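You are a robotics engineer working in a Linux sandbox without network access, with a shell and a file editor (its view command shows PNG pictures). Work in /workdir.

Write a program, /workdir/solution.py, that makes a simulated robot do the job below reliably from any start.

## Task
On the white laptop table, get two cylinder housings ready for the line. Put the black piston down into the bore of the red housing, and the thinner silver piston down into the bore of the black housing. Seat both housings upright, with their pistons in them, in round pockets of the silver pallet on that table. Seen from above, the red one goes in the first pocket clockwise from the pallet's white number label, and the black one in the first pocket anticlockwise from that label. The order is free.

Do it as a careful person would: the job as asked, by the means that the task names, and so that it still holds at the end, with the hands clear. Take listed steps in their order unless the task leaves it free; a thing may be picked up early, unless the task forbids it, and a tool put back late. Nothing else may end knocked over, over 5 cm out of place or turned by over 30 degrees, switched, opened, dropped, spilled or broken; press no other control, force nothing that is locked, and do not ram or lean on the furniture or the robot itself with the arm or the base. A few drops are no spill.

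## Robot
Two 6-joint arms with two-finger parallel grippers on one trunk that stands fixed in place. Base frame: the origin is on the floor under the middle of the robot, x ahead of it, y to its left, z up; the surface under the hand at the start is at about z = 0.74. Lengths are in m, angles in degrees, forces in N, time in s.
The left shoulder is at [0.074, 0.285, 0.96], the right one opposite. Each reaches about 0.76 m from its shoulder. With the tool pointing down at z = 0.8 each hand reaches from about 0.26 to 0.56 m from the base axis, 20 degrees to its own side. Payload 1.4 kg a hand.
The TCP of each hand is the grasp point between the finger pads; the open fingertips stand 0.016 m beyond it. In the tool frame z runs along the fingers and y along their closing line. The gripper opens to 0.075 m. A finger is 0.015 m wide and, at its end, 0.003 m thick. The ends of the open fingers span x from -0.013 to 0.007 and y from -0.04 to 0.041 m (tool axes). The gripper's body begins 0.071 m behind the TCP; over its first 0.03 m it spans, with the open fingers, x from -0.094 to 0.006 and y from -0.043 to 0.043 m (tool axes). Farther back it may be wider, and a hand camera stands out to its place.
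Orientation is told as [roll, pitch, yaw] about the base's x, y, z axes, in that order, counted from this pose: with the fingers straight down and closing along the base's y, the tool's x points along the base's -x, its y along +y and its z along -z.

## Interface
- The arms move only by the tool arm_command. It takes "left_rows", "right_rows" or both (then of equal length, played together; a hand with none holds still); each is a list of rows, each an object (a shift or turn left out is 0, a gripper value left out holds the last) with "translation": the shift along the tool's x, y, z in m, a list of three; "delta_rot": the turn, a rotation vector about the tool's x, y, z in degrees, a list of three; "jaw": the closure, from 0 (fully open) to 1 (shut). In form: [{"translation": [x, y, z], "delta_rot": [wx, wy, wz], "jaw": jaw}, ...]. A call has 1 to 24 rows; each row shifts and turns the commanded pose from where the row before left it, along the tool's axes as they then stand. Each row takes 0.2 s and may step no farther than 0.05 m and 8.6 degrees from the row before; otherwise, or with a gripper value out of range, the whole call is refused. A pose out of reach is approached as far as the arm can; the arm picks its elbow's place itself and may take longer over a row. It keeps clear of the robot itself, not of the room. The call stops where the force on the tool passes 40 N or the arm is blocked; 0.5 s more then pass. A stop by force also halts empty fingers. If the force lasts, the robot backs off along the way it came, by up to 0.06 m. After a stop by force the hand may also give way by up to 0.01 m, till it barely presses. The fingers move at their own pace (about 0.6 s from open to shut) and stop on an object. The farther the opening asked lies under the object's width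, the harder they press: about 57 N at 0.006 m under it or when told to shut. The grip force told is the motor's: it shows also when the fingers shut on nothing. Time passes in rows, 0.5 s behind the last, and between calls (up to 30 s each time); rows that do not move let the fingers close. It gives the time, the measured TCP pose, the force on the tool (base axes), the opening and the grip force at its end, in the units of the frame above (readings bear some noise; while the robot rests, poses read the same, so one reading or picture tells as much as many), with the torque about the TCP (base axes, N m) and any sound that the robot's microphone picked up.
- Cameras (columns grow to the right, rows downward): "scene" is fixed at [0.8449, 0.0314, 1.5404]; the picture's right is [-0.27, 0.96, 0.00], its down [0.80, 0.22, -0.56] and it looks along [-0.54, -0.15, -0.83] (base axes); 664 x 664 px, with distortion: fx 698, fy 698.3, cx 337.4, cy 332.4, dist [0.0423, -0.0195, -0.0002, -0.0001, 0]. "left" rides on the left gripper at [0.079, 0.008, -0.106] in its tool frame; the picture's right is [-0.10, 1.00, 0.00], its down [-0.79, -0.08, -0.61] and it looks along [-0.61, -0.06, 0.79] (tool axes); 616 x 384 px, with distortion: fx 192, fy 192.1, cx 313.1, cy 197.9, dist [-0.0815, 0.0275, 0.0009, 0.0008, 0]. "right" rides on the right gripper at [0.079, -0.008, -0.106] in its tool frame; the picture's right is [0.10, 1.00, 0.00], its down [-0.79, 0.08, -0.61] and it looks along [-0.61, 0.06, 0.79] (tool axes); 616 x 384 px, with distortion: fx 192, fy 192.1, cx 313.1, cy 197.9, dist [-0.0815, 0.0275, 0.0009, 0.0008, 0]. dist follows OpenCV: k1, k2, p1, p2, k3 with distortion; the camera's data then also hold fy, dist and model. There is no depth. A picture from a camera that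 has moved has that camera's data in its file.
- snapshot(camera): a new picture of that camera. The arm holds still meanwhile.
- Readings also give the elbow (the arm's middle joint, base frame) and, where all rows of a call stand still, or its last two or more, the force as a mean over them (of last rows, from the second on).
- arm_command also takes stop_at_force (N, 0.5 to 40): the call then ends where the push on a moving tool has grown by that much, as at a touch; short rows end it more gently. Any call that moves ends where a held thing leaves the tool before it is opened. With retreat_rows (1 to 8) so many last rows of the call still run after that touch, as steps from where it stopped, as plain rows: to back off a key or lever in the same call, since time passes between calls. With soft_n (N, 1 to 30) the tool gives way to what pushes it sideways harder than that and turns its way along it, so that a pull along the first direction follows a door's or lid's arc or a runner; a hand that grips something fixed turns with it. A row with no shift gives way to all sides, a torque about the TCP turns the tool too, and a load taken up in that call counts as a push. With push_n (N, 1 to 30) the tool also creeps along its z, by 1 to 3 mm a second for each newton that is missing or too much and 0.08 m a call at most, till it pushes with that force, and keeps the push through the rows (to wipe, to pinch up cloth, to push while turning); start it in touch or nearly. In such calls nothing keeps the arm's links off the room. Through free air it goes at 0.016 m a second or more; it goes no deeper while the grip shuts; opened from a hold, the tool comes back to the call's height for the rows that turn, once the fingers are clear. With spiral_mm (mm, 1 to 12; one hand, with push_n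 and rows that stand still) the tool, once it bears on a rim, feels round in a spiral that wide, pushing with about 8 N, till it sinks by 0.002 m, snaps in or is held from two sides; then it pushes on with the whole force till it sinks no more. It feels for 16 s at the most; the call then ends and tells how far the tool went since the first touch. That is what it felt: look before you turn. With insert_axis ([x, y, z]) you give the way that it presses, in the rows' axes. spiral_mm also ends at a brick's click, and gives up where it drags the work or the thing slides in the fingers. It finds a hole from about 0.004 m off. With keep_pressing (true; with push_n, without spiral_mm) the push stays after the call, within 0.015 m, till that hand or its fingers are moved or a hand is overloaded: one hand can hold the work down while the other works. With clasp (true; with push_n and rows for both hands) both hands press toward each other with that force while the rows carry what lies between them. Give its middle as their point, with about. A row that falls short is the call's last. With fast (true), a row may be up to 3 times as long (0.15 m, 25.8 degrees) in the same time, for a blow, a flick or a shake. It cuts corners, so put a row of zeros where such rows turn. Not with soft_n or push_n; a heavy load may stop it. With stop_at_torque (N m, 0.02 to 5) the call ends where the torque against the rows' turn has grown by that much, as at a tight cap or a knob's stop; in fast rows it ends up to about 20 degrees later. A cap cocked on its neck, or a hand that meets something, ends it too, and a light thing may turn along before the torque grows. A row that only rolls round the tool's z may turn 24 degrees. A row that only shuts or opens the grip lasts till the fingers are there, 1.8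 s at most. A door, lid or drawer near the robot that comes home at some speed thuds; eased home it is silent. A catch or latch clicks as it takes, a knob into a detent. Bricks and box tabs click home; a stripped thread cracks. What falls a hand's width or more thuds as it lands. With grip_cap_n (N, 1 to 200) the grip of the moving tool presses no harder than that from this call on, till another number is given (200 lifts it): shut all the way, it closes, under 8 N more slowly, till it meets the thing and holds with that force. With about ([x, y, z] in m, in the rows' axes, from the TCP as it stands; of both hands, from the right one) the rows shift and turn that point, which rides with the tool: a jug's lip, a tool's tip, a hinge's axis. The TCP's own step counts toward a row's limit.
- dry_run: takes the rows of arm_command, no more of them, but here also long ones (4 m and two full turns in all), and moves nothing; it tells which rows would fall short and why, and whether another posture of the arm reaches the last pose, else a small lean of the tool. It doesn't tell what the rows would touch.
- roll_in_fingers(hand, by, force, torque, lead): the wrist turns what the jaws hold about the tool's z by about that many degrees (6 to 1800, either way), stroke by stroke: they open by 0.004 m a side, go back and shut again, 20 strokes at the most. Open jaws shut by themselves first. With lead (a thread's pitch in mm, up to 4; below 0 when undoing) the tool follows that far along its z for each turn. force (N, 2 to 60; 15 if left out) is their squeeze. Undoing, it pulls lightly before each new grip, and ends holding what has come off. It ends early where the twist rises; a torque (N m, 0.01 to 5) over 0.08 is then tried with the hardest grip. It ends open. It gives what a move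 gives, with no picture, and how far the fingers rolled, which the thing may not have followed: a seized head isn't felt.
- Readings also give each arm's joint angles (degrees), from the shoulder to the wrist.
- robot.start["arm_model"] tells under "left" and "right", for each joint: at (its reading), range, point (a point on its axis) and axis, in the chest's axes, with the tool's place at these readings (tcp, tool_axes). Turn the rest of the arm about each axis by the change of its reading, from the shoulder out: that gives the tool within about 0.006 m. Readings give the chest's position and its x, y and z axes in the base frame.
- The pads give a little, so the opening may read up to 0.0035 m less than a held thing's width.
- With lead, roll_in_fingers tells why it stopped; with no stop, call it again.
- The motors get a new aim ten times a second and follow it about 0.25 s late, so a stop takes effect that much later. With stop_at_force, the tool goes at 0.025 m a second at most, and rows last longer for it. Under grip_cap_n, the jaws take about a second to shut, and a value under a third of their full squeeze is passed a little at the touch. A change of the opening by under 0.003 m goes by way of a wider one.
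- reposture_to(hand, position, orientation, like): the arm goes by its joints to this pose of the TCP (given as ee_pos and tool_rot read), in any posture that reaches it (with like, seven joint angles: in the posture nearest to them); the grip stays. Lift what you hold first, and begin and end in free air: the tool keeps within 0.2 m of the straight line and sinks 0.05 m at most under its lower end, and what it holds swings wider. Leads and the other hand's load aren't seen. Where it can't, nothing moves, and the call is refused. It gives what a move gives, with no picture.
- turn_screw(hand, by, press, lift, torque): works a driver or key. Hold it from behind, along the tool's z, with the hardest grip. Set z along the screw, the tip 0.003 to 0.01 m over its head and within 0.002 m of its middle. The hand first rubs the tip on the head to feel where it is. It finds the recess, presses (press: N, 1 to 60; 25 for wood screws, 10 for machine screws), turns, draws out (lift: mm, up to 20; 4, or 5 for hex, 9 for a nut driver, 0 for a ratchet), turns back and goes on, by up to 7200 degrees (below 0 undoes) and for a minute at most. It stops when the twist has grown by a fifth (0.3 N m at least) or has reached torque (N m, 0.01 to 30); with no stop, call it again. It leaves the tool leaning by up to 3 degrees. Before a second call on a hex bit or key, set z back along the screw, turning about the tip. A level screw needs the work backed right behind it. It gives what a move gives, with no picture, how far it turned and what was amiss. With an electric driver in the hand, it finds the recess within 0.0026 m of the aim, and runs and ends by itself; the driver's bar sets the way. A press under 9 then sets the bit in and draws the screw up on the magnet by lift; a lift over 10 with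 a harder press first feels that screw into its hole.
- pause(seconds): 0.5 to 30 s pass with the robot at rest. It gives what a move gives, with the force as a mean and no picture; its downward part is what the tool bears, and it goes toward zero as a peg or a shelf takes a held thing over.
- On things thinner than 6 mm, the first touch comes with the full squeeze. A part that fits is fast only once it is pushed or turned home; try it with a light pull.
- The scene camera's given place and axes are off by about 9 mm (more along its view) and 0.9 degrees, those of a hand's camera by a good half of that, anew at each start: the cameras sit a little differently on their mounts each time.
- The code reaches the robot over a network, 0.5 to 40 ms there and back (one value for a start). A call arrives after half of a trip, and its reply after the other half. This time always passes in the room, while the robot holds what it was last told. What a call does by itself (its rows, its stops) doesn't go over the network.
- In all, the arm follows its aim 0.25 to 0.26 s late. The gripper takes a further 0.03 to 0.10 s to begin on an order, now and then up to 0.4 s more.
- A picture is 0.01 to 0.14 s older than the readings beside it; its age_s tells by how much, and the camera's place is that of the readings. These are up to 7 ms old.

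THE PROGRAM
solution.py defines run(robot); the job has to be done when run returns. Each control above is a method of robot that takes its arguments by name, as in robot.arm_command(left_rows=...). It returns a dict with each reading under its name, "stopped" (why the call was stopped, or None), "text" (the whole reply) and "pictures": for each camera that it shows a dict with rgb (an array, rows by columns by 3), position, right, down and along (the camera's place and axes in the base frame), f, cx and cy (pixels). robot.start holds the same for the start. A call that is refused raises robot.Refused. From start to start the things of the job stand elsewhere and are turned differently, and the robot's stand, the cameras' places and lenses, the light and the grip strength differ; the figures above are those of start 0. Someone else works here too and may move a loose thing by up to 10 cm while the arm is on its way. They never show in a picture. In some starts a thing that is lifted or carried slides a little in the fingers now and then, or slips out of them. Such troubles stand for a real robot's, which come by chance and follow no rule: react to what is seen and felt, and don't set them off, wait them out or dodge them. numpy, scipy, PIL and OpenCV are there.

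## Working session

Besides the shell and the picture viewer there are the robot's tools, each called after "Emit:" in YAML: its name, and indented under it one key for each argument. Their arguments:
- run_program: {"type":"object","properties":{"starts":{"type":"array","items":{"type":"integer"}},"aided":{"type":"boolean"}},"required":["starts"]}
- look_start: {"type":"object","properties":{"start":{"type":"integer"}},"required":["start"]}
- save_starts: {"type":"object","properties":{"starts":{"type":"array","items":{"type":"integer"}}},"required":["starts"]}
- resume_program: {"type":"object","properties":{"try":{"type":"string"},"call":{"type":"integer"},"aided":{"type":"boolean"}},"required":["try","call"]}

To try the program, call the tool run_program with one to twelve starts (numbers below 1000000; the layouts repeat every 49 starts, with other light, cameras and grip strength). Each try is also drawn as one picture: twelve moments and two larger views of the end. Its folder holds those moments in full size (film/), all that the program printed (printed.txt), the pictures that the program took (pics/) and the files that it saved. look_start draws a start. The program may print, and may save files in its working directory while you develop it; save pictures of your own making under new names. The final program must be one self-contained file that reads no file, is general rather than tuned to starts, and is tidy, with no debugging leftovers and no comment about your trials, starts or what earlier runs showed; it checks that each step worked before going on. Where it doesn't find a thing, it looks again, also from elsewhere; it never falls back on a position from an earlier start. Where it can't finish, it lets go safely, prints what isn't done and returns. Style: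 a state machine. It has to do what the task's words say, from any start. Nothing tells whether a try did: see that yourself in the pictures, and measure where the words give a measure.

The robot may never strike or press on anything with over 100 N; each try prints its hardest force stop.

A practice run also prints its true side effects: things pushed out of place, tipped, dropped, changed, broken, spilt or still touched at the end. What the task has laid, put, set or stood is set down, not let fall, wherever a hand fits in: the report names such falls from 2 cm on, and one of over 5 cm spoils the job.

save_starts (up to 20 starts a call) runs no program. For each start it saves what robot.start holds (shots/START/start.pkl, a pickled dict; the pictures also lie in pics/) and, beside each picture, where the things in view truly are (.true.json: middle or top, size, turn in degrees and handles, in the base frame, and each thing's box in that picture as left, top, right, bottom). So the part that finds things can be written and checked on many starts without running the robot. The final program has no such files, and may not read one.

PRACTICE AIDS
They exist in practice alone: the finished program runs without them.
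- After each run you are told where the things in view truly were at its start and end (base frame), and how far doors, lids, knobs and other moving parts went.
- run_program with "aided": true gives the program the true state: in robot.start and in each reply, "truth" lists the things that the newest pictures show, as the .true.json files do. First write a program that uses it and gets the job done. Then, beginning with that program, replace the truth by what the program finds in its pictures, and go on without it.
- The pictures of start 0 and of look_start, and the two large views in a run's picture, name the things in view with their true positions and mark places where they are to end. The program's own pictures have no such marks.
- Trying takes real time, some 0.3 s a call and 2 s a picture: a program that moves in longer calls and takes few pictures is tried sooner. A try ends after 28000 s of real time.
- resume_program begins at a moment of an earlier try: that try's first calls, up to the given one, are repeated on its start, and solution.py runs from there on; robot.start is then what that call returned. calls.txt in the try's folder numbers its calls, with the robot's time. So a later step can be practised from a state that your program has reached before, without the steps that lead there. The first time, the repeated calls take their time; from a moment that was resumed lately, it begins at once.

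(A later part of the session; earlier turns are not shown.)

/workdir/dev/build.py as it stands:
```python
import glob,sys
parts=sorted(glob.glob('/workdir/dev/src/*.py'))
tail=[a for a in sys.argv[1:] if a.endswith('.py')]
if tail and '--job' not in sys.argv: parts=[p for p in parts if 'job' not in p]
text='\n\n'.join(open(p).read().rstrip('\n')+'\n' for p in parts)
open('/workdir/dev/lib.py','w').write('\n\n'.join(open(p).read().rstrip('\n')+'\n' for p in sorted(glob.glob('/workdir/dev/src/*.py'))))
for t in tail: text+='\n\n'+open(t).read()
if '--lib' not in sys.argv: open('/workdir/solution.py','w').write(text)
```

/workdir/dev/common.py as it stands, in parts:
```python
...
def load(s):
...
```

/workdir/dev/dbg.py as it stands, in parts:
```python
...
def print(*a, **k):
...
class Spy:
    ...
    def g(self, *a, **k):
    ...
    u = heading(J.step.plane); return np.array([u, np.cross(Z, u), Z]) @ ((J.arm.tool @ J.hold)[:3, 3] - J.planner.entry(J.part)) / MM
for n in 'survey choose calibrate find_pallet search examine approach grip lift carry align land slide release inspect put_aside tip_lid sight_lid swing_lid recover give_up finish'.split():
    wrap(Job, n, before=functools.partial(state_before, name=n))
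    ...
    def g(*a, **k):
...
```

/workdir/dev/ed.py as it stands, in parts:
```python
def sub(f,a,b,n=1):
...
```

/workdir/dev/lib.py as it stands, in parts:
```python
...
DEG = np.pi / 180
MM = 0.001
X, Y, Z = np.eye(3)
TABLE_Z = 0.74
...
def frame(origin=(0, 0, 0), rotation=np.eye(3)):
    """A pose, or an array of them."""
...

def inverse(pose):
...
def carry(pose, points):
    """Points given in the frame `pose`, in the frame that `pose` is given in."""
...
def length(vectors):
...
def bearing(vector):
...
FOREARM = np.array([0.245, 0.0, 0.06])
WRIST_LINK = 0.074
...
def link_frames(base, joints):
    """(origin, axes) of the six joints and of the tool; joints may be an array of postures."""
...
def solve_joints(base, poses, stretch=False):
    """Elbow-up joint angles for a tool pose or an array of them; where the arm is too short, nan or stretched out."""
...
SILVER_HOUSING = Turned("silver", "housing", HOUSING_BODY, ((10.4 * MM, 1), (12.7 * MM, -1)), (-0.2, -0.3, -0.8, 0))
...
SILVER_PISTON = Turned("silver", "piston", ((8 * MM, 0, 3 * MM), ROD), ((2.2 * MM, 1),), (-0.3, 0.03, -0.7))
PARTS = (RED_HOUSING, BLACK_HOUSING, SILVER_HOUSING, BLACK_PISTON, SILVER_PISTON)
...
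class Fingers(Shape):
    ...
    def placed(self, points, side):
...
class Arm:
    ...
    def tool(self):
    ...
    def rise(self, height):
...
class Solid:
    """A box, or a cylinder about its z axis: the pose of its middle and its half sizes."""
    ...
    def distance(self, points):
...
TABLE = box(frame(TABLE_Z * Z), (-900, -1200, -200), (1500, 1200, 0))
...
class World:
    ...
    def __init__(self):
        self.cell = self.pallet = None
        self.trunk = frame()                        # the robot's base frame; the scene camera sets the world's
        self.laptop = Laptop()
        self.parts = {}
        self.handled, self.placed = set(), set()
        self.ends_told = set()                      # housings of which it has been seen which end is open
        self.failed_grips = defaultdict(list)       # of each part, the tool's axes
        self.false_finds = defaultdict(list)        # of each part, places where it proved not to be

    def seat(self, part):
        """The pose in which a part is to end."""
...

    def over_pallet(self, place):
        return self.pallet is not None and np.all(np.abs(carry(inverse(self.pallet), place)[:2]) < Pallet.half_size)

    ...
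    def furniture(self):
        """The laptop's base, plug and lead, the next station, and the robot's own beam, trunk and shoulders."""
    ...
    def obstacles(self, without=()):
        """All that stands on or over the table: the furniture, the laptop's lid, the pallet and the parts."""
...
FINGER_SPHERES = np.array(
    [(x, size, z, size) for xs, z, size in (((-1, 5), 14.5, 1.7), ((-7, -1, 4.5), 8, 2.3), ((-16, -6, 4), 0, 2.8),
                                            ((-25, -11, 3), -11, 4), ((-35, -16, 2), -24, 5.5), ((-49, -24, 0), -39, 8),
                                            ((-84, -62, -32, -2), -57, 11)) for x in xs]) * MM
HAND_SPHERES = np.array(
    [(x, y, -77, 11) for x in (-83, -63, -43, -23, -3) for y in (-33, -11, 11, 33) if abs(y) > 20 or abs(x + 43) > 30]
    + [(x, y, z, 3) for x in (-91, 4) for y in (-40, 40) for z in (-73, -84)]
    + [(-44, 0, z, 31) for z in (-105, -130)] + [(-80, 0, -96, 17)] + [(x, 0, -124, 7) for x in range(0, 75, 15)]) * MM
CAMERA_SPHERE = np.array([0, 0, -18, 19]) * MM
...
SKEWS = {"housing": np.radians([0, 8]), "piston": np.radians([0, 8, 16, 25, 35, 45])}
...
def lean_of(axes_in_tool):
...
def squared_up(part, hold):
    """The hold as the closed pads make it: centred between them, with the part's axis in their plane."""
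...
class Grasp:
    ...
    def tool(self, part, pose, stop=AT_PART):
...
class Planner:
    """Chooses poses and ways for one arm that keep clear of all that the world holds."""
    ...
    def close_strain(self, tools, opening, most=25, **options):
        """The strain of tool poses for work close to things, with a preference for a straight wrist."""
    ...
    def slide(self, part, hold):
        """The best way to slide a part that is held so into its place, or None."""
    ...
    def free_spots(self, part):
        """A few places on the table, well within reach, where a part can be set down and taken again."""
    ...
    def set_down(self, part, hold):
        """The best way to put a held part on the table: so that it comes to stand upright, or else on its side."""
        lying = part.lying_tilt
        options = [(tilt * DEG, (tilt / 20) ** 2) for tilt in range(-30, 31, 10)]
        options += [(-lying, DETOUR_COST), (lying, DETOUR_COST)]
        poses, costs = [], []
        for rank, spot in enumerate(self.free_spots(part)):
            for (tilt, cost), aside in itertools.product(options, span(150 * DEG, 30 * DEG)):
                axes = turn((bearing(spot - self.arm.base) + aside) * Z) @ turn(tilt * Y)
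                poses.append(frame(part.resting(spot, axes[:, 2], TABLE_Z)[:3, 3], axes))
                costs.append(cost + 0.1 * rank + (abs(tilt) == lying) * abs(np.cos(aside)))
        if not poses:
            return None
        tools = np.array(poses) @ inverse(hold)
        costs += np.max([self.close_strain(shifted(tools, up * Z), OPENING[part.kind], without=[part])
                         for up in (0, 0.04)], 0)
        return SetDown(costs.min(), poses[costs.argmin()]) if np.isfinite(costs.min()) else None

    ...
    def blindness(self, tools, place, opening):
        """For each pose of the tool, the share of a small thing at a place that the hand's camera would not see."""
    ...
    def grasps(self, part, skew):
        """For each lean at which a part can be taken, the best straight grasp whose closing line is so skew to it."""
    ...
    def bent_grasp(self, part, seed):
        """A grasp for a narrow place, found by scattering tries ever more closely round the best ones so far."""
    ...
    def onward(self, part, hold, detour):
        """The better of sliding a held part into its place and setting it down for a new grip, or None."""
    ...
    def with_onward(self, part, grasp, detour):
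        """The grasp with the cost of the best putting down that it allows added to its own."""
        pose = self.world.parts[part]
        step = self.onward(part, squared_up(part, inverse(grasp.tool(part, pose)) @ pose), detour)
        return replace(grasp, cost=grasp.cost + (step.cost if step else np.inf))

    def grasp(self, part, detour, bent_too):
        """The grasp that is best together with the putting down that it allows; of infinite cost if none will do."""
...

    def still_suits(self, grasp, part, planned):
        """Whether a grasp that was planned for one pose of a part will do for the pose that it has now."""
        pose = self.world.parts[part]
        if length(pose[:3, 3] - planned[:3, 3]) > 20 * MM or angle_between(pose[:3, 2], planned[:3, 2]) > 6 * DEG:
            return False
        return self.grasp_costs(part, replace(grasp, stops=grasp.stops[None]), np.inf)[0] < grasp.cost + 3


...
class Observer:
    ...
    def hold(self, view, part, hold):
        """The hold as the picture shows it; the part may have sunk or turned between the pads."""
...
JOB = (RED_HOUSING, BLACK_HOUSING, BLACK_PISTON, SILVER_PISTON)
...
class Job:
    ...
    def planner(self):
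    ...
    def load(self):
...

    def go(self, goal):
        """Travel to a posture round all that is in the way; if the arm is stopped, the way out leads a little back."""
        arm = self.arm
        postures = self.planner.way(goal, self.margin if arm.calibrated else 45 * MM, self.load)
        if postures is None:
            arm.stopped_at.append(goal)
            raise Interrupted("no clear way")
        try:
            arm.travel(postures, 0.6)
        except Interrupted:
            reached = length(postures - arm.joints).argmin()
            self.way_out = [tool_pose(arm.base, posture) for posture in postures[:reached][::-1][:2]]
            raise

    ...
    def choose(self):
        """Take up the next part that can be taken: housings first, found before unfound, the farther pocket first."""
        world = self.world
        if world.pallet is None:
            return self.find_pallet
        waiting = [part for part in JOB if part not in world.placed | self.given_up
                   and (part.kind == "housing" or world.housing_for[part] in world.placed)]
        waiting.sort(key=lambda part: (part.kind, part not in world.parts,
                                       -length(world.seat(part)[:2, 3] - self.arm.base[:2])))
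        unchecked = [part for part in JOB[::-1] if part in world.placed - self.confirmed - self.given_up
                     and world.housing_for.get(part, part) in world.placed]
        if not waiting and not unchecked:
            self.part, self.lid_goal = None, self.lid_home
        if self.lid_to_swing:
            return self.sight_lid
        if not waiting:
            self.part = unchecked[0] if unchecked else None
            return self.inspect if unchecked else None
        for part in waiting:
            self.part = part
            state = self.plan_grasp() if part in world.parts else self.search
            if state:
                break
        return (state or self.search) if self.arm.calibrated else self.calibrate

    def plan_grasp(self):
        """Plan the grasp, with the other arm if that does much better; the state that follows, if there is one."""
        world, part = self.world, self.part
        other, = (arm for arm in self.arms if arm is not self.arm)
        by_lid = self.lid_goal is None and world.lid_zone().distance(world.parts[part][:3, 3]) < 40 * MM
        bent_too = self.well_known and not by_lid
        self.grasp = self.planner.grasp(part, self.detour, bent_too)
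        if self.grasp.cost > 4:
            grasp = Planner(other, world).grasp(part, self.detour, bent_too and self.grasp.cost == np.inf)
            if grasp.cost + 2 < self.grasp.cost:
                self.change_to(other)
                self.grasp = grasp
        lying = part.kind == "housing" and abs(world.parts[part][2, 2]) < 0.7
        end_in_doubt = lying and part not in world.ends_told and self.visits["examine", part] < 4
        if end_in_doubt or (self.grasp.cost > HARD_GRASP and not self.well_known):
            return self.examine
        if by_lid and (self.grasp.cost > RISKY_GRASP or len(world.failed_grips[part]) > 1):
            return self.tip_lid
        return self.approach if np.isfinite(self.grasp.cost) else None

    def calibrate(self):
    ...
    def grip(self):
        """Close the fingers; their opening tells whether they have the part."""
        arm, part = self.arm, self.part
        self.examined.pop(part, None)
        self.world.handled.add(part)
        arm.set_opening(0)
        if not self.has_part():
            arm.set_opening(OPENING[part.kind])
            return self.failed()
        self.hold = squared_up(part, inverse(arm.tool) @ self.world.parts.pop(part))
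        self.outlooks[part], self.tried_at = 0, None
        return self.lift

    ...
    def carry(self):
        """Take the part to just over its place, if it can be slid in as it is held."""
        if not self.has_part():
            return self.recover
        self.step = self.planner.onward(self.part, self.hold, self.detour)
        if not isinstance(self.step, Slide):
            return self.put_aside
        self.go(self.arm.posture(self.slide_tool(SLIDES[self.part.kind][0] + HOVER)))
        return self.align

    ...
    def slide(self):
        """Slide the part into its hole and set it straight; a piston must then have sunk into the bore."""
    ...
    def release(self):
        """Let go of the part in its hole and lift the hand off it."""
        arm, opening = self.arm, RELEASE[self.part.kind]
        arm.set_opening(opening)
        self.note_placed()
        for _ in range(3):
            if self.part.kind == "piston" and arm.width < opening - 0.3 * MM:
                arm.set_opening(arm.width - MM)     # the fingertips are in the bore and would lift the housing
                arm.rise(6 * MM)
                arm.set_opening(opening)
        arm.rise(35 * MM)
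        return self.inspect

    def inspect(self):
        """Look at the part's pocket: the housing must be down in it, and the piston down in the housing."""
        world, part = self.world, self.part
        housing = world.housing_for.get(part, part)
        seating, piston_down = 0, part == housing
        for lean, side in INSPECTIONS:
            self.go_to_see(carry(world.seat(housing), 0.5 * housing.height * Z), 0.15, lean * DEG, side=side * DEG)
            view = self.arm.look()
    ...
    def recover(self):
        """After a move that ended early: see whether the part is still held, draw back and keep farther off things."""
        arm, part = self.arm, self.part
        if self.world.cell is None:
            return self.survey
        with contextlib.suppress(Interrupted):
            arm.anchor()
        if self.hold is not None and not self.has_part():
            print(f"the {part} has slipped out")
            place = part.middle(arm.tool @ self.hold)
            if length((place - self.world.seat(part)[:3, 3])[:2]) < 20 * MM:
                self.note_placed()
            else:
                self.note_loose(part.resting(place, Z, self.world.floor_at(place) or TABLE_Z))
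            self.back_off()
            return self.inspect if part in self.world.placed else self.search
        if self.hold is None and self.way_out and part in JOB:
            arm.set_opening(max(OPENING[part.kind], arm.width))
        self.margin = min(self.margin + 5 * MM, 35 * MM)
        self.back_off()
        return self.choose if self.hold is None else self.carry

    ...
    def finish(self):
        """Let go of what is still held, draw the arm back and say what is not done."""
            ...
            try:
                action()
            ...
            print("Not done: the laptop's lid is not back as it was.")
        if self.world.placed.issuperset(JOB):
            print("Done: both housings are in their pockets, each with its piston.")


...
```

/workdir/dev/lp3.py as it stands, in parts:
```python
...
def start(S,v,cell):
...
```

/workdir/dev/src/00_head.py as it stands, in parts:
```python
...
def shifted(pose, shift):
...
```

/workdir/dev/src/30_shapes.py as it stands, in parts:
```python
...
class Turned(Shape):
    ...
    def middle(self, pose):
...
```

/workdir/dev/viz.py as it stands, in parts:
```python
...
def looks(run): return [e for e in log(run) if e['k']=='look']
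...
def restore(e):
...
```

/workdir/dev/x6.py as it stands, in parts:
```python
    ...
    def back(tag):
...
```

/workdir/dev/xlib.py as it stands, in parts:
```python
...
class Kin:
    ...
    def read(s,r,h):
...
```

View /workdir/runs/042_start234/film.png

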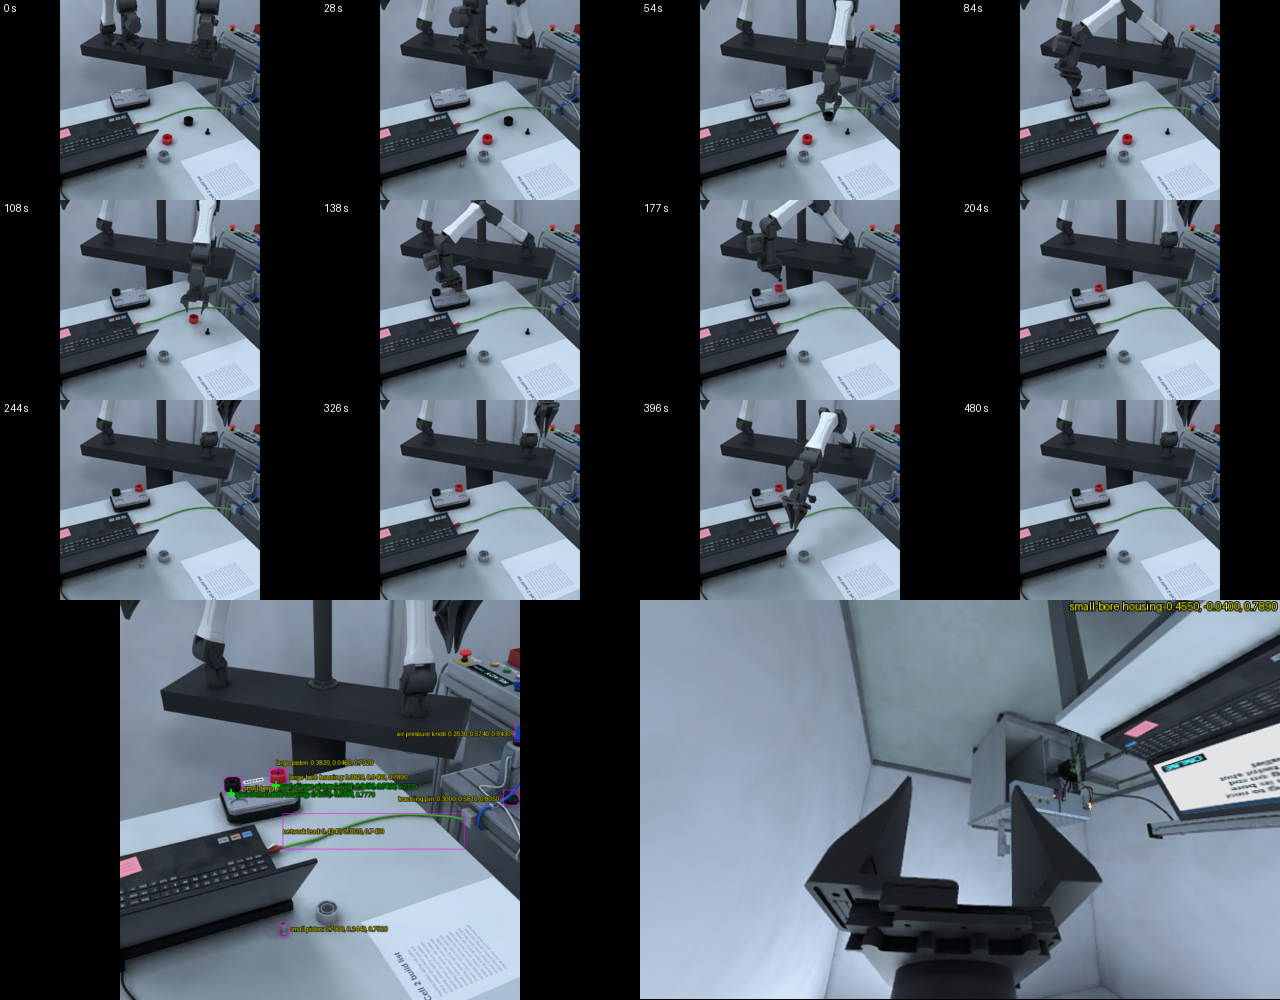

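```bash
cd /workdir/dev; grep -v "      fit\|      search\|correct\|   look" ../runs/042_start234/log.txt | awk '/silver piston l|silver piston r/{f=1} f' | head -60 | cut -c1-170; head -12 ../runs/042_start234/log.txt
```

```text
 191.6 c137 search silver piston l w12.4 q[-41.  21. 116.   9.  -1.  -1.] cpu27
    discover silver piston False False False
 199.8 c140 search silver piston l w12.4 q[ 29. -25.  95.  70.  -0.  -0.] cpu30
    discover silver piston False False False
 203.6 c142 search silver piston l w12.4 q[ 30. -25.  95.  70.  -0.  -0.] cpu33
    discover silver piston False False False
 207.6 c144 search silver piston l w12.4 q[ 30. -25.  95.  70.   0.  -0.] cpu35
    discover silver piston False False False
 217.0 c147 search silver piston l w12.4 q[-6. 45. 70. 41. -1. -2.] cpu37
    discover silver piston True [790.7 259.3 740. ] 0
 220.7 c149 choose silver piston l w12.4 q[-5. 53. 65. 13. -1. -2.] cpu38
 220.7 c149 examine silver piston l w12.4 q[-5. 53. 65. 13. -1. -2.] cpu38
    short by 15 [-0.3 -1.1 -0.5  0.   0.2  0.1]
    part True moved [ 4.2 -3.7  0. ] tilt 0
    laptop moved [0. 0. 0.]
 222.7 c151 choose silver piston l w12.4 q[-5. 52. 70. 11. -2. -2.] cpu39
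 222.7 c151 tip_lid silver piston l w12.4 q[-5. 52. 70. 11. -2. -2.] cpu39
 222.7 c151 choose silver piston l w12.4 q[-5. 52. 70. 11. -2. -2.] cpu39
 222.7 c151 examine silver piston l w12.4 q[-5. 52. 70. 11. -2. -2.] cpu39
    part True moved [-3.4 -0.4  0. ] tilt 0
    laptop moved [0. 0. 0.]
 224.7 c153 choose silver piston l w12.4 q[-6. 52. 67. 12. -2. -2.] cpu40
 224.7 c153 search silver piston l w12.4 q[-6. 52. 67. 12. -2. -2.] cpu47
    discover silver piston False False False
 224.7 c154 search silver piston l w12.4 q[-6. 52. 67. 12. -2. -2.] cpu49
    discover silver piston False False False
 235.3 c156 search silver piston l w12.4 q[-6. 52. 67. 12. -2. -2.] cpu51
    discover silver piston False False False
 244.3 c159 search silver piston l w12.4 q[ 29. -25.  95.  69.  -0.  -0.] cpu53
    discover silver piston False False False
 253.4 c162 search silver piston l w12.4 q[-6. 45. 70. 40. -1. -2.] cpu55
    discover silver piston True [789.9 259.1 740. ] 0
 257.1 c164 choose silver piston l w12.4 q[-5. 53. 66. 13. -2. -2.] cpu56
 257.1 c164 examine silver piston l w12.4 q[-5. 53. 66. 13. -2. -2.] cpu56
    short by 12 [-0.4 -0.9 -0.3  0.2 -0.2 -0.2]
    part True moved [ 4.2 -4.9  0. ] tilt 0
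    laptop moved [0. 0. 0.]
 259.2 c166 choose silver piston l w12.4 q[-5. 51. 70. 11. -2. -1.] cpu56
 259.2 c166 search silver piston l w12.4 q[-5. 51. 70. 11. -2. -1.] cpu64
    discover silver piston False False False
 270.1 c168 search silver piston l w12.4 q[10. 53. 55. 30. 34. 35.] cpu65
    discover silver piston False False False
 275.6 c170 search silver piston l w12.4 q[14. 39. 79. 48. -1. -2.] cpu66
    discover silver piston False False False
 280.6 c172 search silver piston l w12.4 q[-30.  31.  94.  42.  -1.  -2.] cpu68
    discover silver piston False False False
 285.2 c174 search silver piston l w12.4 q[ -7.   1. 132.  33.  -1.  -2.] cpu69
    discover silver piston False False False
 291.4 c176 search silver piston l w12.4 q[21. 58. 56. 21. -2. -1.] cpu70
    discover silver piston False False False
 300.2 c179 search silver piston l w12.4 q[-39.  51.  66.  24.  -2.  -2.] cpu74
    discover silver piston False False False
 300.2 c180 search silver piston l w12.4 q[-39.  51.  66.  24.  -2.  -2.] cpu75
    discover silver piston True [791.2 258.9 740. ] 0
 309.3 c182 choose silver piston l w12.4 q[-1. 55. 60. 17. 12. 13.] cpu76
 309.3 c182 examine silver piston l w12.4 q[-1. 55. 60. 17. 12. 13.] cpu76
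    short by 9 [-0.  -0.6 -0.6  0.5 -0.  -0.1]
    part True moved [-0.  -3.7  0. ] tilt 0
    laptop moved [0. 0. 0.]
 312.0 c184 choose silver piston l w12.4 q[-6. 51. 69. 11. -2. -1.] cpu77
   0.0 c0 survey None r w75.0 q[48. 25. 84. 70.  0. 48.] cpu0
    look 0 scene
    search_pallet 0.69 [449.   32.7 782.7] -139
      search red housing floor 0.740 merit 1.07 sup 0.81 [637.3 293.6 734.9] 1
    discover red housing True [642.4 295.6 740. ] 0
      search black housing floor 0.740 merit 0.99 sup 0.68 [502.1 340.3 739.4] 2
    discover black housing True [503.7 340.8 740. ] 0
      search silver housing floor 0.740 merit 1.17 sup 0.61 [730.  314.1 737.2] 1
    discover silver housing True [732.2 315.1 740. ] 0
      search black piston floor 0.740 merit 1.06 sup 0.74 [535.5 431.9 738.9] 1
    discover black piston True [537.1 432.2 740. ] 0
      search silver piston floor 0.740 merit 0.51 sup 0.51 [792.1 254.4 739.3] 3
```

```bash
cd /workdir/dev; python build.py --lib; cat > /tmp/a.py <<'E'
from viz import *
import time
L=looks('042_start234')
ex=[e for e in L if e['state']=='examine' and e['part']=='silver piston']
e=L[ex[1]['n']+1]
A,W,v=restore(ex[1]);_,W,_=restore(e);A.stopped_at=[]
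class R: start=load(38)
A.robot=R
p=SILVER_PISTON
ci=inverse(W.cell)
print('cell',W.cell[:3,3],bearing(W.cell[:3,0])/DEG)
print('piston',carry(ci,W.parts[p][:3,3])/MM,'silver housing',carry(ci,W.parts[SILVER_HOUSING][:3,3])/MM,'base',carry(ci,A.base)/MM, 'r',length((W.parts[p][:3,3]-A.base)[:2]))
for t in ex[1]['truth']: print(t['name'],t.get('centre'),t.get('yaw'),t.get('size'))
P=Planner(A,W)
for seed in range(3):
    t0=time.time();g=P.bent_grasp(p,seed);T=g.tool(p,W.parts[p]);print(g.cost,solve_joints(A.base,T)/DEG,'skew',np.arcsin(T[2,1])/DEG,'lean',lean_of(Z@T[:3,:3])/DEG,time.time()-t0)
cv2.imwrite('/tmp/a.png',cv2.resize(ex[1]['rgb'],None,fx=2,fy=2,interpolation=cv2.INTER_CUBIC)[...,::-1])
pickle.dump((ex[1],e),open('/tmp/l38.pkl','wb'))
E
PYTHONPATH=.:$PYTHONPATH python /tmp/a.py
```

```text
cell [0.73 0.24 0.74] 133.3361098650247
piston [-31.85 -54.84   0.  ] silver housing [ 52.39 -52.91   0.  ] base [496.08 431.61 220.  ] r 0.717872539743738
large piston [0.382, 0.046, 0.792] -6.0 [0.02, 0.019, 0.024]
housing red None 174.0 [0.021, 0.021]
small piston [0.79, 0.244, 0.752] -160.0 [0.016, 0.016, 0.024]
housing black None -5.0 [0.017, 0.017]
large-bore housing [0.382, 0.046, 0.789] 164.0 [0.04, 0.04, 0.025]
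fourth pocket of pallet 04 None -140.0 [0.042, 0.042]
small-bore housing [0.455, -0.04, 0.789] 89.0 [0.04, 0.04, 0.025]
second pocket of pallet 04 None -140.0 [0.042, 0.042]
large-bore housing [0.728, 0.304, 0.752] -135.0 [0.04, 0.04, 0.025]
network plug tab [0.604, 0.132, 0.765] None None
network plug [0.603, 0.132, 0.754] -47.0 [0.046, 0.014, 0.012]
laptop lid [0.906, 0.146, 0.869] None None
laptop [0.767, 0.016, 0.752] -47.0 [0.37, 0.262, 0.024]
network lead [0.434, 0.302, 0.745] None None
paper sheet [0.689, 0.545, 0.74] None None
carrier pallet [0.445, 0.025, 0.76] -140.0 [0.124, 0.177, 0.041]
198.53058188902506 [  4.04  90.24  28.53   3.82  19.14 -73.9 ] skew -59.145347944844055 lean 7.154838347344049 2.3863818645477295
210.17322641215983 [  3.9   89.82  28.38   5.97  18.17 -76.91] skew -57.73138806664187 lean 1.8009278487854319 2.4381048679351807
198.60569641450257 [  4.07  90.35  28.37   3.82  19.29 -73.91] skew -59.22824214451915 lean 7.05210353608381 2.3569281101226807
```

View /tmp/a.png

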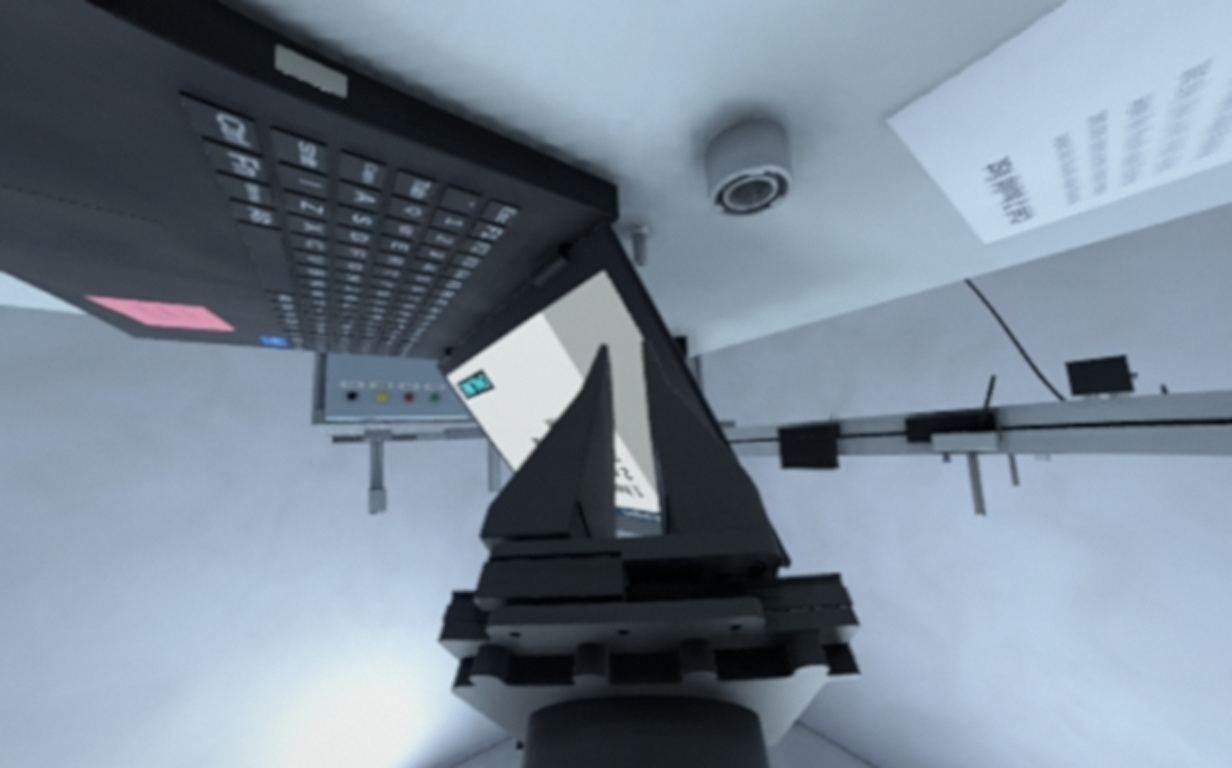

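```bash
cd /workdir/dev; cat > /tmp/a.py <<'E'
from viz import *
import lib
e1,e=pickle.load(open('/tmp/l38.pkl','rb'))
A,W,v=restore(e1);_,W,_=restore(e);A.stopped_at=[]
class R: start=load(38)
A.robot=R
p=SILVER_PISTON
def gaps(T,opening=.024):
    q=solve_joints(A.base,T);links=link_frames(A.base,q[None])
    fingers=np.vstack([(FINGER_SPHERES+[0,opening/2,0,0])*[1,s,1,1] for s in(-1,1)])
    cam=np.r_[carry(A.mount,CAMERA_SPHERE[:3]),CAMERA_SPHERE[3]][None]
    fore=np.array([(x,0,FOREARM[2],.048) for x in np.linspace(0,FOREARM[0],5)]);wr=np.array([(0,0,0,.046)]+[(WRIST_LINK,0,z,.036) for z in(0,.03,.058)])
    ob=W.obstacles([p]);sol={'table':TABLE,'base':ob[0],'lid':ob[len(W.furniture())]}
    if SILVER_HOUSING in W.parts: sol['sh']=Solid(W.parts[SILVER_HOUSING]@frame(.0125*Z),np.array([.02,.02,.0125]),True)
    o=''
    for n,(l,S) in dict(fin=(-1,fingers),hand=(-1,HAND_SPHERES),cam=(-1,cam),fore=(2,fore),wr=(3,wr)).items():
        og,ax=links[l];P=og[0]+S[:,:3]@ax[0].T
        for k,s in sol.items():
            g=(s.distance(P)-S[:,3]).min()
            if g<.012: o+=f' {n}/{k} {g/MM:.0f}'
    return o
for case in ('with','without'):
    if case=='without': W.parts.pop(SILVER_HOUSING)
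    P=Planner(A,W)
    for seed in range(3):
        g=P.bent_grasp(p,seed);T=g.tool(p,W.parts[p]);print(case,round(g.cost),solve_joints(A.base,T)/DEG,'skew',round(np.arcsin(T[2,1])/DEG),'lean',round(lean_of(Z@T[:3,:3])/DEG))
        for s in (2,1,0): print('    ',gaps(g.tool(p,W.parts[p],s)))
E
PYTHONPATH=.:$PYTHONPATH python /tmp/a.py; python - <<'E'
import pickle
s=pickle.load(open('/workdir/shots/38/start.pkl','rb'));print(s['arm_model']['left']['range'],s['arm_model']['left']['at'])
E
```

```text
with 199 [  4.04  90.24  28.53   3.82  19.14 -73.9 ] skew -59 lean 7
      fin/table 5 fin/lid -1 fin/sh -0 hand/lid 11 hand/sh 3
      fin/lid 11 fin/sh 7
     
with 210 [  3.9   89.82  28.38   5.97  18.17 -76.91] skew -58 lean 2
      fin/table 6 fin/lid -1 fin/sh -0 hand/lid 11 hand/sh 5
      fin/sh 7
     
with 199 [  4.07  90.35  28.37   3.82  19.29 -73.91] skew -59 lean 7
      fin/table 5 fin/lid -1 fin/sh -0 hand/lid 12 hand/sh 2
      fin/lid 10 fin/sh 7
     
without 25 [   3.07   85.31   37.24    6.88   14.56 -106.59] skew -44 lean -31
      fin/table 4 fin/base 11 fin/lid 3 hand/table 8
      fin/lid 12
     
without 26 [   3.02   85.08   38.6     4.67   14.33 -106.  ] skew -45 lean -31
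      fin/table 3 fin/base 10 fin/lid 2 hand/table 6
     
     
without 25 [   2.95   84.58   38.92    5.41   13.93 -105.87] skew -45 lean -30
      fin/table 5 fin/base 11 fin/lid 2 hand/table 8
      fin/lid 12
     
[[-148.0, 173.0], [-88.0, 118.0], [0.0, 0.0], [2.0, 175.0], [-88.0, 88.0], [2.0, 178.0], [-118.0, 118.0]] [-6.3, -6.27, 0.0, 114.72, 70.92, 90.45, -6.86]
```

```bash
cd /workdir/dev; cat > /tmp/a.py <<'E'
from viz import *
e1,e=pickle.load(open('/tmp/l38.pkl','rb'))
A,W,v=restore(e1);_,W,_=restore(e);A.stopped_at=[]
class R: start=load(38)
A.robot=R
P=Planner(A,W);p=SILVER_HOUSING
for sk in SKEWS['housing']:
    for g in P.grasps(p,sk)[:5]:
        T=g.tool(p,W.parts[p]);print(round(g.cost,1),solve_joints(A.base,T)/DEG,'lean',round(lean_of(Z@T[:3,:3])/DEG),(g.stops[0]-g.stops[2])[:3,3]/MM)
        print('   ',[ (np.round(s[:2],2),P.close_strain(np.array([shifted(T,(s-W.parts[p][:3,3])*[1,1,0]+u*Z) for u in (0,.04)]),.056,without=[p])) for s in P.free_spots(p)+[W.parts[p][:3,3]]])
W.parts.pop(p);p=SILVER_PISTON
g=P.grasp(p,6,True);print(g.cost)
T=g.tool(p,W.parts[p]);h=squared_up(p,inverse(T)@W.parts[p]);print(P.slide(p,h),P.set_down(p,h))
print([P.blindness(g.tool(p,W.parts[p],s)[None],p.middle(W.parts[p]),.024) for s in range(3)])
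for s in range(3): print(solve_joints(A.base,g.tool(p,W.parts[p],s))/DEG)
E
PYTHONPATH=.:$PYTHONPATH python /tmp/a.py; sed -n 1,150p src/30_shapes.py; cat src/00_head.py | head -40
```

```text
0.4 [ 0.85 68.38 60.66  0.97  0.    0.  ] lean 50 [ 0.  0. 60.]
    [(array([0.47, 0.43]), array([inf, inf])), (array([0.48, 0.36]), array([0.46, 0.07])), (array([0.53, 0.3 ]), array([0.8, 0. ])), (array([0.54, 0.42]), array([1.35, 0.03])), (array([0.73, 0.32]), array([0.37, 0.  ]))]
1.1 [ 0.85 72.11 49.67 13.22  0.    0.  ] lean 45 [-33.72  -0.5   49.62]
    [(array([0.47, 0.43]), array([inf, inf])), (array([0.48, 0.36]), array([0.1 , 0.01])), (array([0.53, 0.3 ]), array([0.09, 0.  ])), (array([0.54, 0.42]), array([0.12, 0.02])), (array([0.73, 0.32]), array([ inf, 0.85]))]
7.3 [ 0.85 79.61 31.58 28.82 -0.   -0.  ] lean 40 [-30.28  -0.45  51.8 ]
    [(array([0.47, 0.43]), array([ inf, 8.34])), (array([0.48, 0.36]), array([0.09, 0.01])), (array([0.53, 0.3 ]), array([0.09, 0.  ])), (array([0.54, 0.42]), array([0.11, 0.02])), (array([0.73, 0.32]), array([inf, inf]))]
12.0 [  0.85  65.56  70.   -10.56   0.     0.  ] lean 55 [ 0.  0. 60.]
    [(array([0.47, 0.43]), array([inf, inf])), (array([0.48, 0.36]), array([10.73,  0.4 ])), (array([0.53, 0.3 ]), array([11.64,  0.  ])), (array([0.54, 0.42]), array([ inf, 0.03])), (array([0.73, 0.32]), array([10.34,  0.  ]))]
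2.2 [ 0.09 68.08 61.75 -0.3  -0.33 10.13] lean 50 [-0.89 -8.3  59.42]
    [(array([0.47, 0.43]), array([inf, inf])), (array([0.48, 0.36]), array([1.55, 0.12])), (array([0.53, 0.3 ]), array([3.83, 0.  ])), (array([0.54, 0.42]), array([1.75, 0.04])), (array([0.73, 0.32]), array([1.42, 0.  ]))]
2.9 [ 1.02 71.36 51.65 11.61  4.45 15.62] lean 45 [-34.48   0.97  49.09]
    [(array([0.47, 0.43]), array([inf, inf])), (array([0.48, 0.36]), array([1.45, 0.04])), (array([0.53, 0.3 ]), array([1.51, 0.01])), (array([0.54, 0.42]), array([1.48, 0.07])), (array([0.73, 0.32]), array([1.88, 0.59]))]
6.8 [ 0.59 76.25 38.38 24.8   2.81 15.61] lean 40 [-31.19  -0.11  51.25]
    [(array([0.47, 0.43]), array([inf, inf])), (array([0.48, 0.36]), array([0.5 , 0.03])), (array([0.53, 0.3 ]), array([0.48, 0.01])), (array([0.54, 0.42]), array([0.52, 0.06])), (array([0.73, 0.32]), array([4.1, 3.7]))]
10.5 [  0.39  65.42  70.76 -11.57   0.8   10.28] lean 55 [-0.89 -8.3  59.42]
    [(array([0.47, 0.43]), array([inf, inf])), (array([0.48, 0.36]), array([8.59, 0.47])), (array([0.53, 0.3 ]), array([inf,  0.])), (array([0.54, 0.42]), array([12.73,  0.05])), (array([0.73, 0.32]), array([8.15, 0.  ]))]
31.50563958456401
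Slide(cost=np.float64(24.685313118278007), spin=np.float64(-2.4651504010021545), plane=np.float64(-0.9821757244048807), tilt=np.float64(-0.24434609527920614)) SetDown(cost=np.float64(0.35292382250053445), pose=array([[ 0.31,  0.95,  0.  ,  0.47],
       [-0.95,  0.31,  0.  ,  0.43],
       [ 0.  ,  0.  ,  1.  ,  0.74],
       [ 0.  ,  0.  ,  0.  ,  1.  ]]))
[array([0.]), array([1.]), array([1.])]
[  12.21   64.98   79.77  -21.02   21.71 -100.09]
[   4.67   76.01   53.8    -0.09   15.79 -105.53]
[   3.07   85.31   37.24    6.88   14.56 -106.59]
# ---------------------------------------------------------------- the things and their outlines

class Shape:
    """Something with an outline, and how its edges show."""
    channel = GREY              # the mix of colours in which they show best
    faint = 6.0                 # a step in brightness that is only half believed
    bleed = 0.0                 # pixels by which they seem to lie toward their bright side


@dataclass(frozen=True)
class Turned(Shape):
    """A turned part: cylinders (radius, foot, top) stacked on its z axis, and rings on its top face."""
    colour: str
    kind: str
    cylinders: tuple
    rings: tuple                # (radius, sign)
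    shades: tuple               # of its sides, its ends and what lies in each ring, against the surroundings
    foot_sign: int = 1          # of the edges under its cylinders
    tilts: tuple = (22,)        # in degrees, at which it may lean on something

    def __str__(self):
        return f"{self.colour} {self.kind}"

    @property
    def shiny(self):
        return self.colour == "silver"

    @property
    def channel(self):
        return Y.astype(np.float32) if self.colour == "red" else GREY

    @property
    def faint(self):
        return 3.0 if self.shiny else 6.0

    @property
    def clarity(self):
        """What its edges and shades usually score where it truly is."""
        return {"bright": 1.1, "silver": 1.3 if self.kind == "piston" else 1.1}.get(self.colour, 1.55)

    @property
    def bleed(self):
        return 0.35 if self.colour == "red" else 0.0

    @property
    def sunk(self):
        """A housing as it shows when a pocket may hide its foot."""
        (radius, _, top), *others = self.cylinders
        return self if others else replace(self, cylinders=((radius, Pallet.pocket_depth + MM, top),))

    @property
    def aloft(self):
        """The part as it shows in the hand, where a shiny one has no shadow at its foot."""
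        return replace(self, foot_sign=0) if self.shiny else self

    @property
    def perched(self):
        """A piston as it shows on top of its housing: it may lean far, and a shiny one is bright against the black."""
        shape = replace(self, tilts=(15, 35, 55, 75))
        return replace(shape, colour="bright", rings=(), shades=(1.0, 1.0)) if self.shiny else shape

    def undisturbed(self, view, place):
        """The view in which to seek it near a place: the faint silver piston is outshone by any dark thing."""
        return view.without_dark(10 * MM * view.scale(place)) if self == SILVER_PISTON else view

    @property
    def radius(self):
        return self.cylinders[0][0]

    @property
    def height(self):
        return self.cylinders[-1][2]

    @property
    def grip_point(self):
        return (self.height - (10 * MM if self.kind == "housing" else 3 * MM)) * Z

    @property
    def grip_width(self):
        return 2 * self.cylinders[-1][0]

    @property
    def lying_tilt(self):
        (radius, _, disc_top), (top_radius, _, top) = self.cylinders[0], self.cylinders[-1]
        return 90 * DEG + np.arctan2(radius - top_radius, top - disc_top)

    def middle(self, pose):
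        return carry(pose, 0.5 * self.height * Z)

    def lowest(self, pose):
        """Height of its lowest point."""
        rise = pose[2, 2]
        spread = np.sqrt(max(1 - rise ** 2, 0))
        return pose[2, 3] + min(z * rise - radius * spread for radius, *ends in self.cylinders for z in ends)

    def resting(self, place, axis, floor):
        """Its pose with the middle over a place, the axis as given and the lowest point on a floor."""
        pose = frame(np.array([*place[:2], 0]) - 0.5 * self.height * axis, upright_to(axis))
        return shifted(pose, (floor - self.lowest(pose)) * Z)

    def resting_axes(self):
        """The ways it can come to rest: upright, on its side, or leaning on something."""
        tilts = [(0, 1), (self.lying_tilt, 16)] + [(tilt * DEG, 8 if tilt < 30 else 14) for tilt in self.tilts]
        return [np.sin(tilt) * heading(2 * np.pi * k / count) + np.cos(tilt) * Z
                for tilt, count in tilts for k in range(count)]

    def outline(self, eye):
        edges, distance = [], max(length(eye[:2]), 1e-6)
        for radius, foot, top in self.cylinders:
            for z, beyond in ((foot, eye[2] < foot), (top, eye[2] > top)):
                circle = ring(radius, z, int(12 + 1500 * radius), self.foot_sign if z == foot else 1)
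                crease = beyond & (circle[:, 6:8] @ eye[:2] > radius)
                if self.shiny and z == top:
                    circle[:, 9] = np.where(crease, -1, 0)
                elif z == foot > 0 and not self.shiny:
                    continue
                edges.append(circle if self.shiny else circle[~crease])
            if distance > radius and top - foot > 5 * MM:
                for side in (-1, 1):
                    out = heading(np.arctan2(eye[1], eye[0]) + side * np.arccos(radius / distance))
                    count = int(600 * (top - foot) * distance / length(eye)) + 1
                    edges.append(line(radius * out + foot * Z, radius * out + top * Z, count, out, int(not self.shiny)))
        edges += [ring(radius, self.height, int(8 + 1500 * radius), sign) for radius, sign in self.rings]
        edges = np.vstack(edges)
        edges[:, 9] *= -1 if self.colour == "bright" else 1
        return edges[~self.covers(edges[:, :3], eye)]

    def faces(self, eye):
        """The shade and the corners of each face that shows, the farthest first."""
        side, end, *inside = self.shades
        faces = []
        for radius, foot, top in sorted(self.cylinders, reverse=bool(eye[2] > self.cylinders[0][2])):
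            faces.append((side, circles(radius, foot, top)))
            if not foot < eye[2] < top:
                faces.append((end, circles(radius, np.clip(eye[2], foot, top))))
        if eye[2] > self.height:
            faces += [(shade, circles(radius, self.height)) for (radius, _), shade in zip(self.rings, inside)][::-1]
        return faces

    def covers(self, points, eye):
        """Whether the part stands between each point and the eye."""
        rays, covered = eye - points, np.zeros(len(points), bool)
        rise = np.where(np.abs(rays[:, 2]) < 1e-9, 1e-9, rays[:, 2])
        closest = -np.sum(points[:, :2] * rays[:, :2], 1) / np.maximum(length(rays[:, :2]) ** 2, 1e-12)
        for radius, foot, top in self.cylinders:
            ends = np.sort((np.array([[foot + 1e-5], [top - 1e-5]]) - points[:, 2]) / rise, 0).clip(0, 1)
            nearest = points + np.clip(closest, *ends)[:, None] * rays
            covered |= (ends[1] > ends[0]) & (length(nearest[:, :2]) < radius - 0.05 * MM)
        return covered

"""Put two pistons into their cylinder housings and seat the housings in the pallet.

Lengths are in metres and angles in radians. Poses are 4 x 4 matrices in the base frame.
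"""
import contextlib
import copy
import functools
import itertools
import operator
from collections import Counter, defaultdict
from dataclasses import dataclass, replace

import cv2
import numpy as np
from scipy import sparse
from scipy.linalg import block_diag
from scipy.sparse.csgraph import dijkstra
from scipy.spatial.transform import Rotation

DEG = np.pi / 180
MM = 0.001
X, Y, Z = np.eye(3)
TABLE_Z = 0.74


# ---------------------------------------------------------------- geometry

def turn(vector):
    """Rotation matrix of a rotation vector, or of each of a list of them."""
    return Rotation.from_rotvec(np.array(vector, float)).as_matrix()


def turn_of(rotation):
    """Rotation vector of a rotation matrix."""
    return cv2.Rodrigues(np.ascontiguousarray(rotation))[0].ravel()


def frame(origin=(0, 0, 0), rotation=np.eye(3)):
    """A pose, or an array of them."""
    pose = np.zeros(np.broadcast_shapes(np.shape(origin)[:-1], np.shape(rotation)[:-2]) + (4, 4))
```

```bash
cd /workdir/dev; cat > /tmp/e.py <<'E'
from ed import *
import glob,os
for f in glob.glob('src/*.py'):
    s=open(f).read()
    if 'SILVER_HOUSING' in s: open(f,'w').write(s.replace('SILVER_HOUSING','SPARE_HOUSING'))
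sub('55_world.py','''        self.failed_grips =''','''        self.spare_home = None                      # where the spare housing stood, if it has to make room
        self.spare_due = False                      # whether it is now to go back there
        self.failed_grips =''')
sub('55_world.py','''    def over_pallet(self, place):''','''    @property
    def spare_away(self):
        """Whether the spare housing has been moved to make room and is not back."""
        pose = self.parts.get(SPARE_HOUSING)
        return self.spare_home is not None and (pose is None or length(pose[:3, 3] - self.spare_home) > 25 * MM)

    def over_pallet(self, place):''')
sub('60_plan.py','''        if not poses:
            return None
        tools = np.array(poses) @ inverse(hold)
''','''        return self.best_set_down(part, hold, poses, costs)

    def shift_spare(self, grasp, hold):
        """The best way to set the spare housing down unturned: well away or, when that is due, where it stood."""
        spots = [self.world.spare_home]
        if not self.world.spare_due:
            spots = [spot for spot in self.free_spots(SPARE_HOUSING) if length(spot - spots[0]) > 0.15]
        poses = [frame([*spot[:2], TABLE_Z], grasp.axes @ hold[:3, :3]) for spot in spots]
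        return self.best_set_down(SPARE_HOUSING, hold, poses, 0.1 * np.arange(len(spots)))

    def best_set_down(self, part, hold, poses, costs):
        """Of these poses on the table for a held part, each with a cost of its own, the best; or None."""
        if not poses:
            return None
        tools = np.array(poses) @ inverse(hold)
''')
sub('60_plan.py','''        step = self.onward(part, squared_up(part, inverse(grasp.tool(part, pose)) @ pose), detour)
''','''        hold = squared_up(part, inverse(grasp.tool(part, pose)) @ pose)
        step = self.shift_spare(grasp, hold) if part == SPARE_HOUSING else self.onward(part, hold, detour)
''')
sub('60_plan.py','''    def still_suits(self''','''    def free_but_for_spare(self, part, detour):
        """Whether a part could be taken if the spare housing were not where it is."""
        cleared = copy.copy(self.world)
        cleared.parts = dict(self.world.parts)
        if part == SPARE_HOUSING or cleared.parts.pop(SPARE_HOUSING, None) is None:
            return False
        return np.isfinite(Planner(self.arm, cleared).grasp(part, detour, bent_too=True).cost)

    def still_suits(self''')
sub('70_job.py','''    def go(self, goal):''','''    @property
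    def spare_to_shift(self):
        """Whether the spare housing is still to be set aside, or to be put back."""
        world = self.world
        return (world.spare_home is not None and world.spare_away == world.spare_due
                and SPARE_HOUSING not in self.given_up)

    def go(self, goal):''')
sub('70_job.py','''            self.part, self.lid_goal = None, self.lid_home
        if self.lid_to_swing:
''','''            self.part, self.lid_goal, world.spare_due = None, self.lid_home, True
        if self.spare_to_shift:
            waiting = [SPARE_HOUSING]
        elif self.lid_to_swing:
''')
sub('70_job.py','''        return self.approach if np.isfinite(self.grasp.cost) else None
''','''        if np.isfinite(self.grasp.cost):
            return self.approach
        barred = world.spare_home is None and self.planner.free_but_for_spare(part, self.detour)
        return self.make_room if barred else None
''')
sub('70_job.py','''        self.step = self.planner.onward(self.part, self.hold, self.detour)
''','''        self.step = self.planner.onward(self.part, self.hold, self.detour) if self.part in JOB else None
''')
sub('70_job.py','''        arm, part = self.arm, self.part
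        down = self.planner.set_down(part, self.hold)
''','''        arm, part, planner = self.arm, self.part, self.planner
        down = planner.set_down(part, self.hold) if part in JOB else planner.shift_spare(self.grasp, self.hold)
''')
sub('70_job.py','''        arm.rise(35 * MM)
        return self.choose

''','''        arm.rise(35 * MM)
        return self.choose if part in JOB else self.examine

    def make_room(self):
        """For a part that the spare housing bars: have that set aside till the rest is done."""
        self.world.spare_home, self.world.spare_due = self.world.parts[SPARE_HOUSING][:3, 3], False
        self.examined.clear()
        return self.choose

''')
sub('70_job.py','''            if length((place - self.world.seat(part)''','''            if part in JOB and length((place - self.world.seat(part)''')
sub('70_job.py','''self.way_out and part in JOB:''','''self.way_out and part in PARTS:''')
sub('70_job.py','''        if self.world.placed.issuperset(JOB):''','''        if self.world.spare_away:
            print(f"Not done: the {SPARE_HOUSING} is not back where it stood.")
        if self.world.placed.issuperset(JOB):''')
E
PYTHONPATH=.:$PYTHONPATH python /tmp/e.py; sed -i "s/put_aside tip_lid/put_aside make_room tip_lid/" dbg.py; grep -ln SILVER_HOUSING *.py | grep -v "^lib.py" | xargs sed -i 's/SILVER_HOUSING/SPARE_HOUSING/g'; python build.py; python lint.py | grep -v attrs; python build.py --lib; python build.py dbg.py --job
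```

```text
undefined set()
unused ['__str__']
lines 2462 long 0
```

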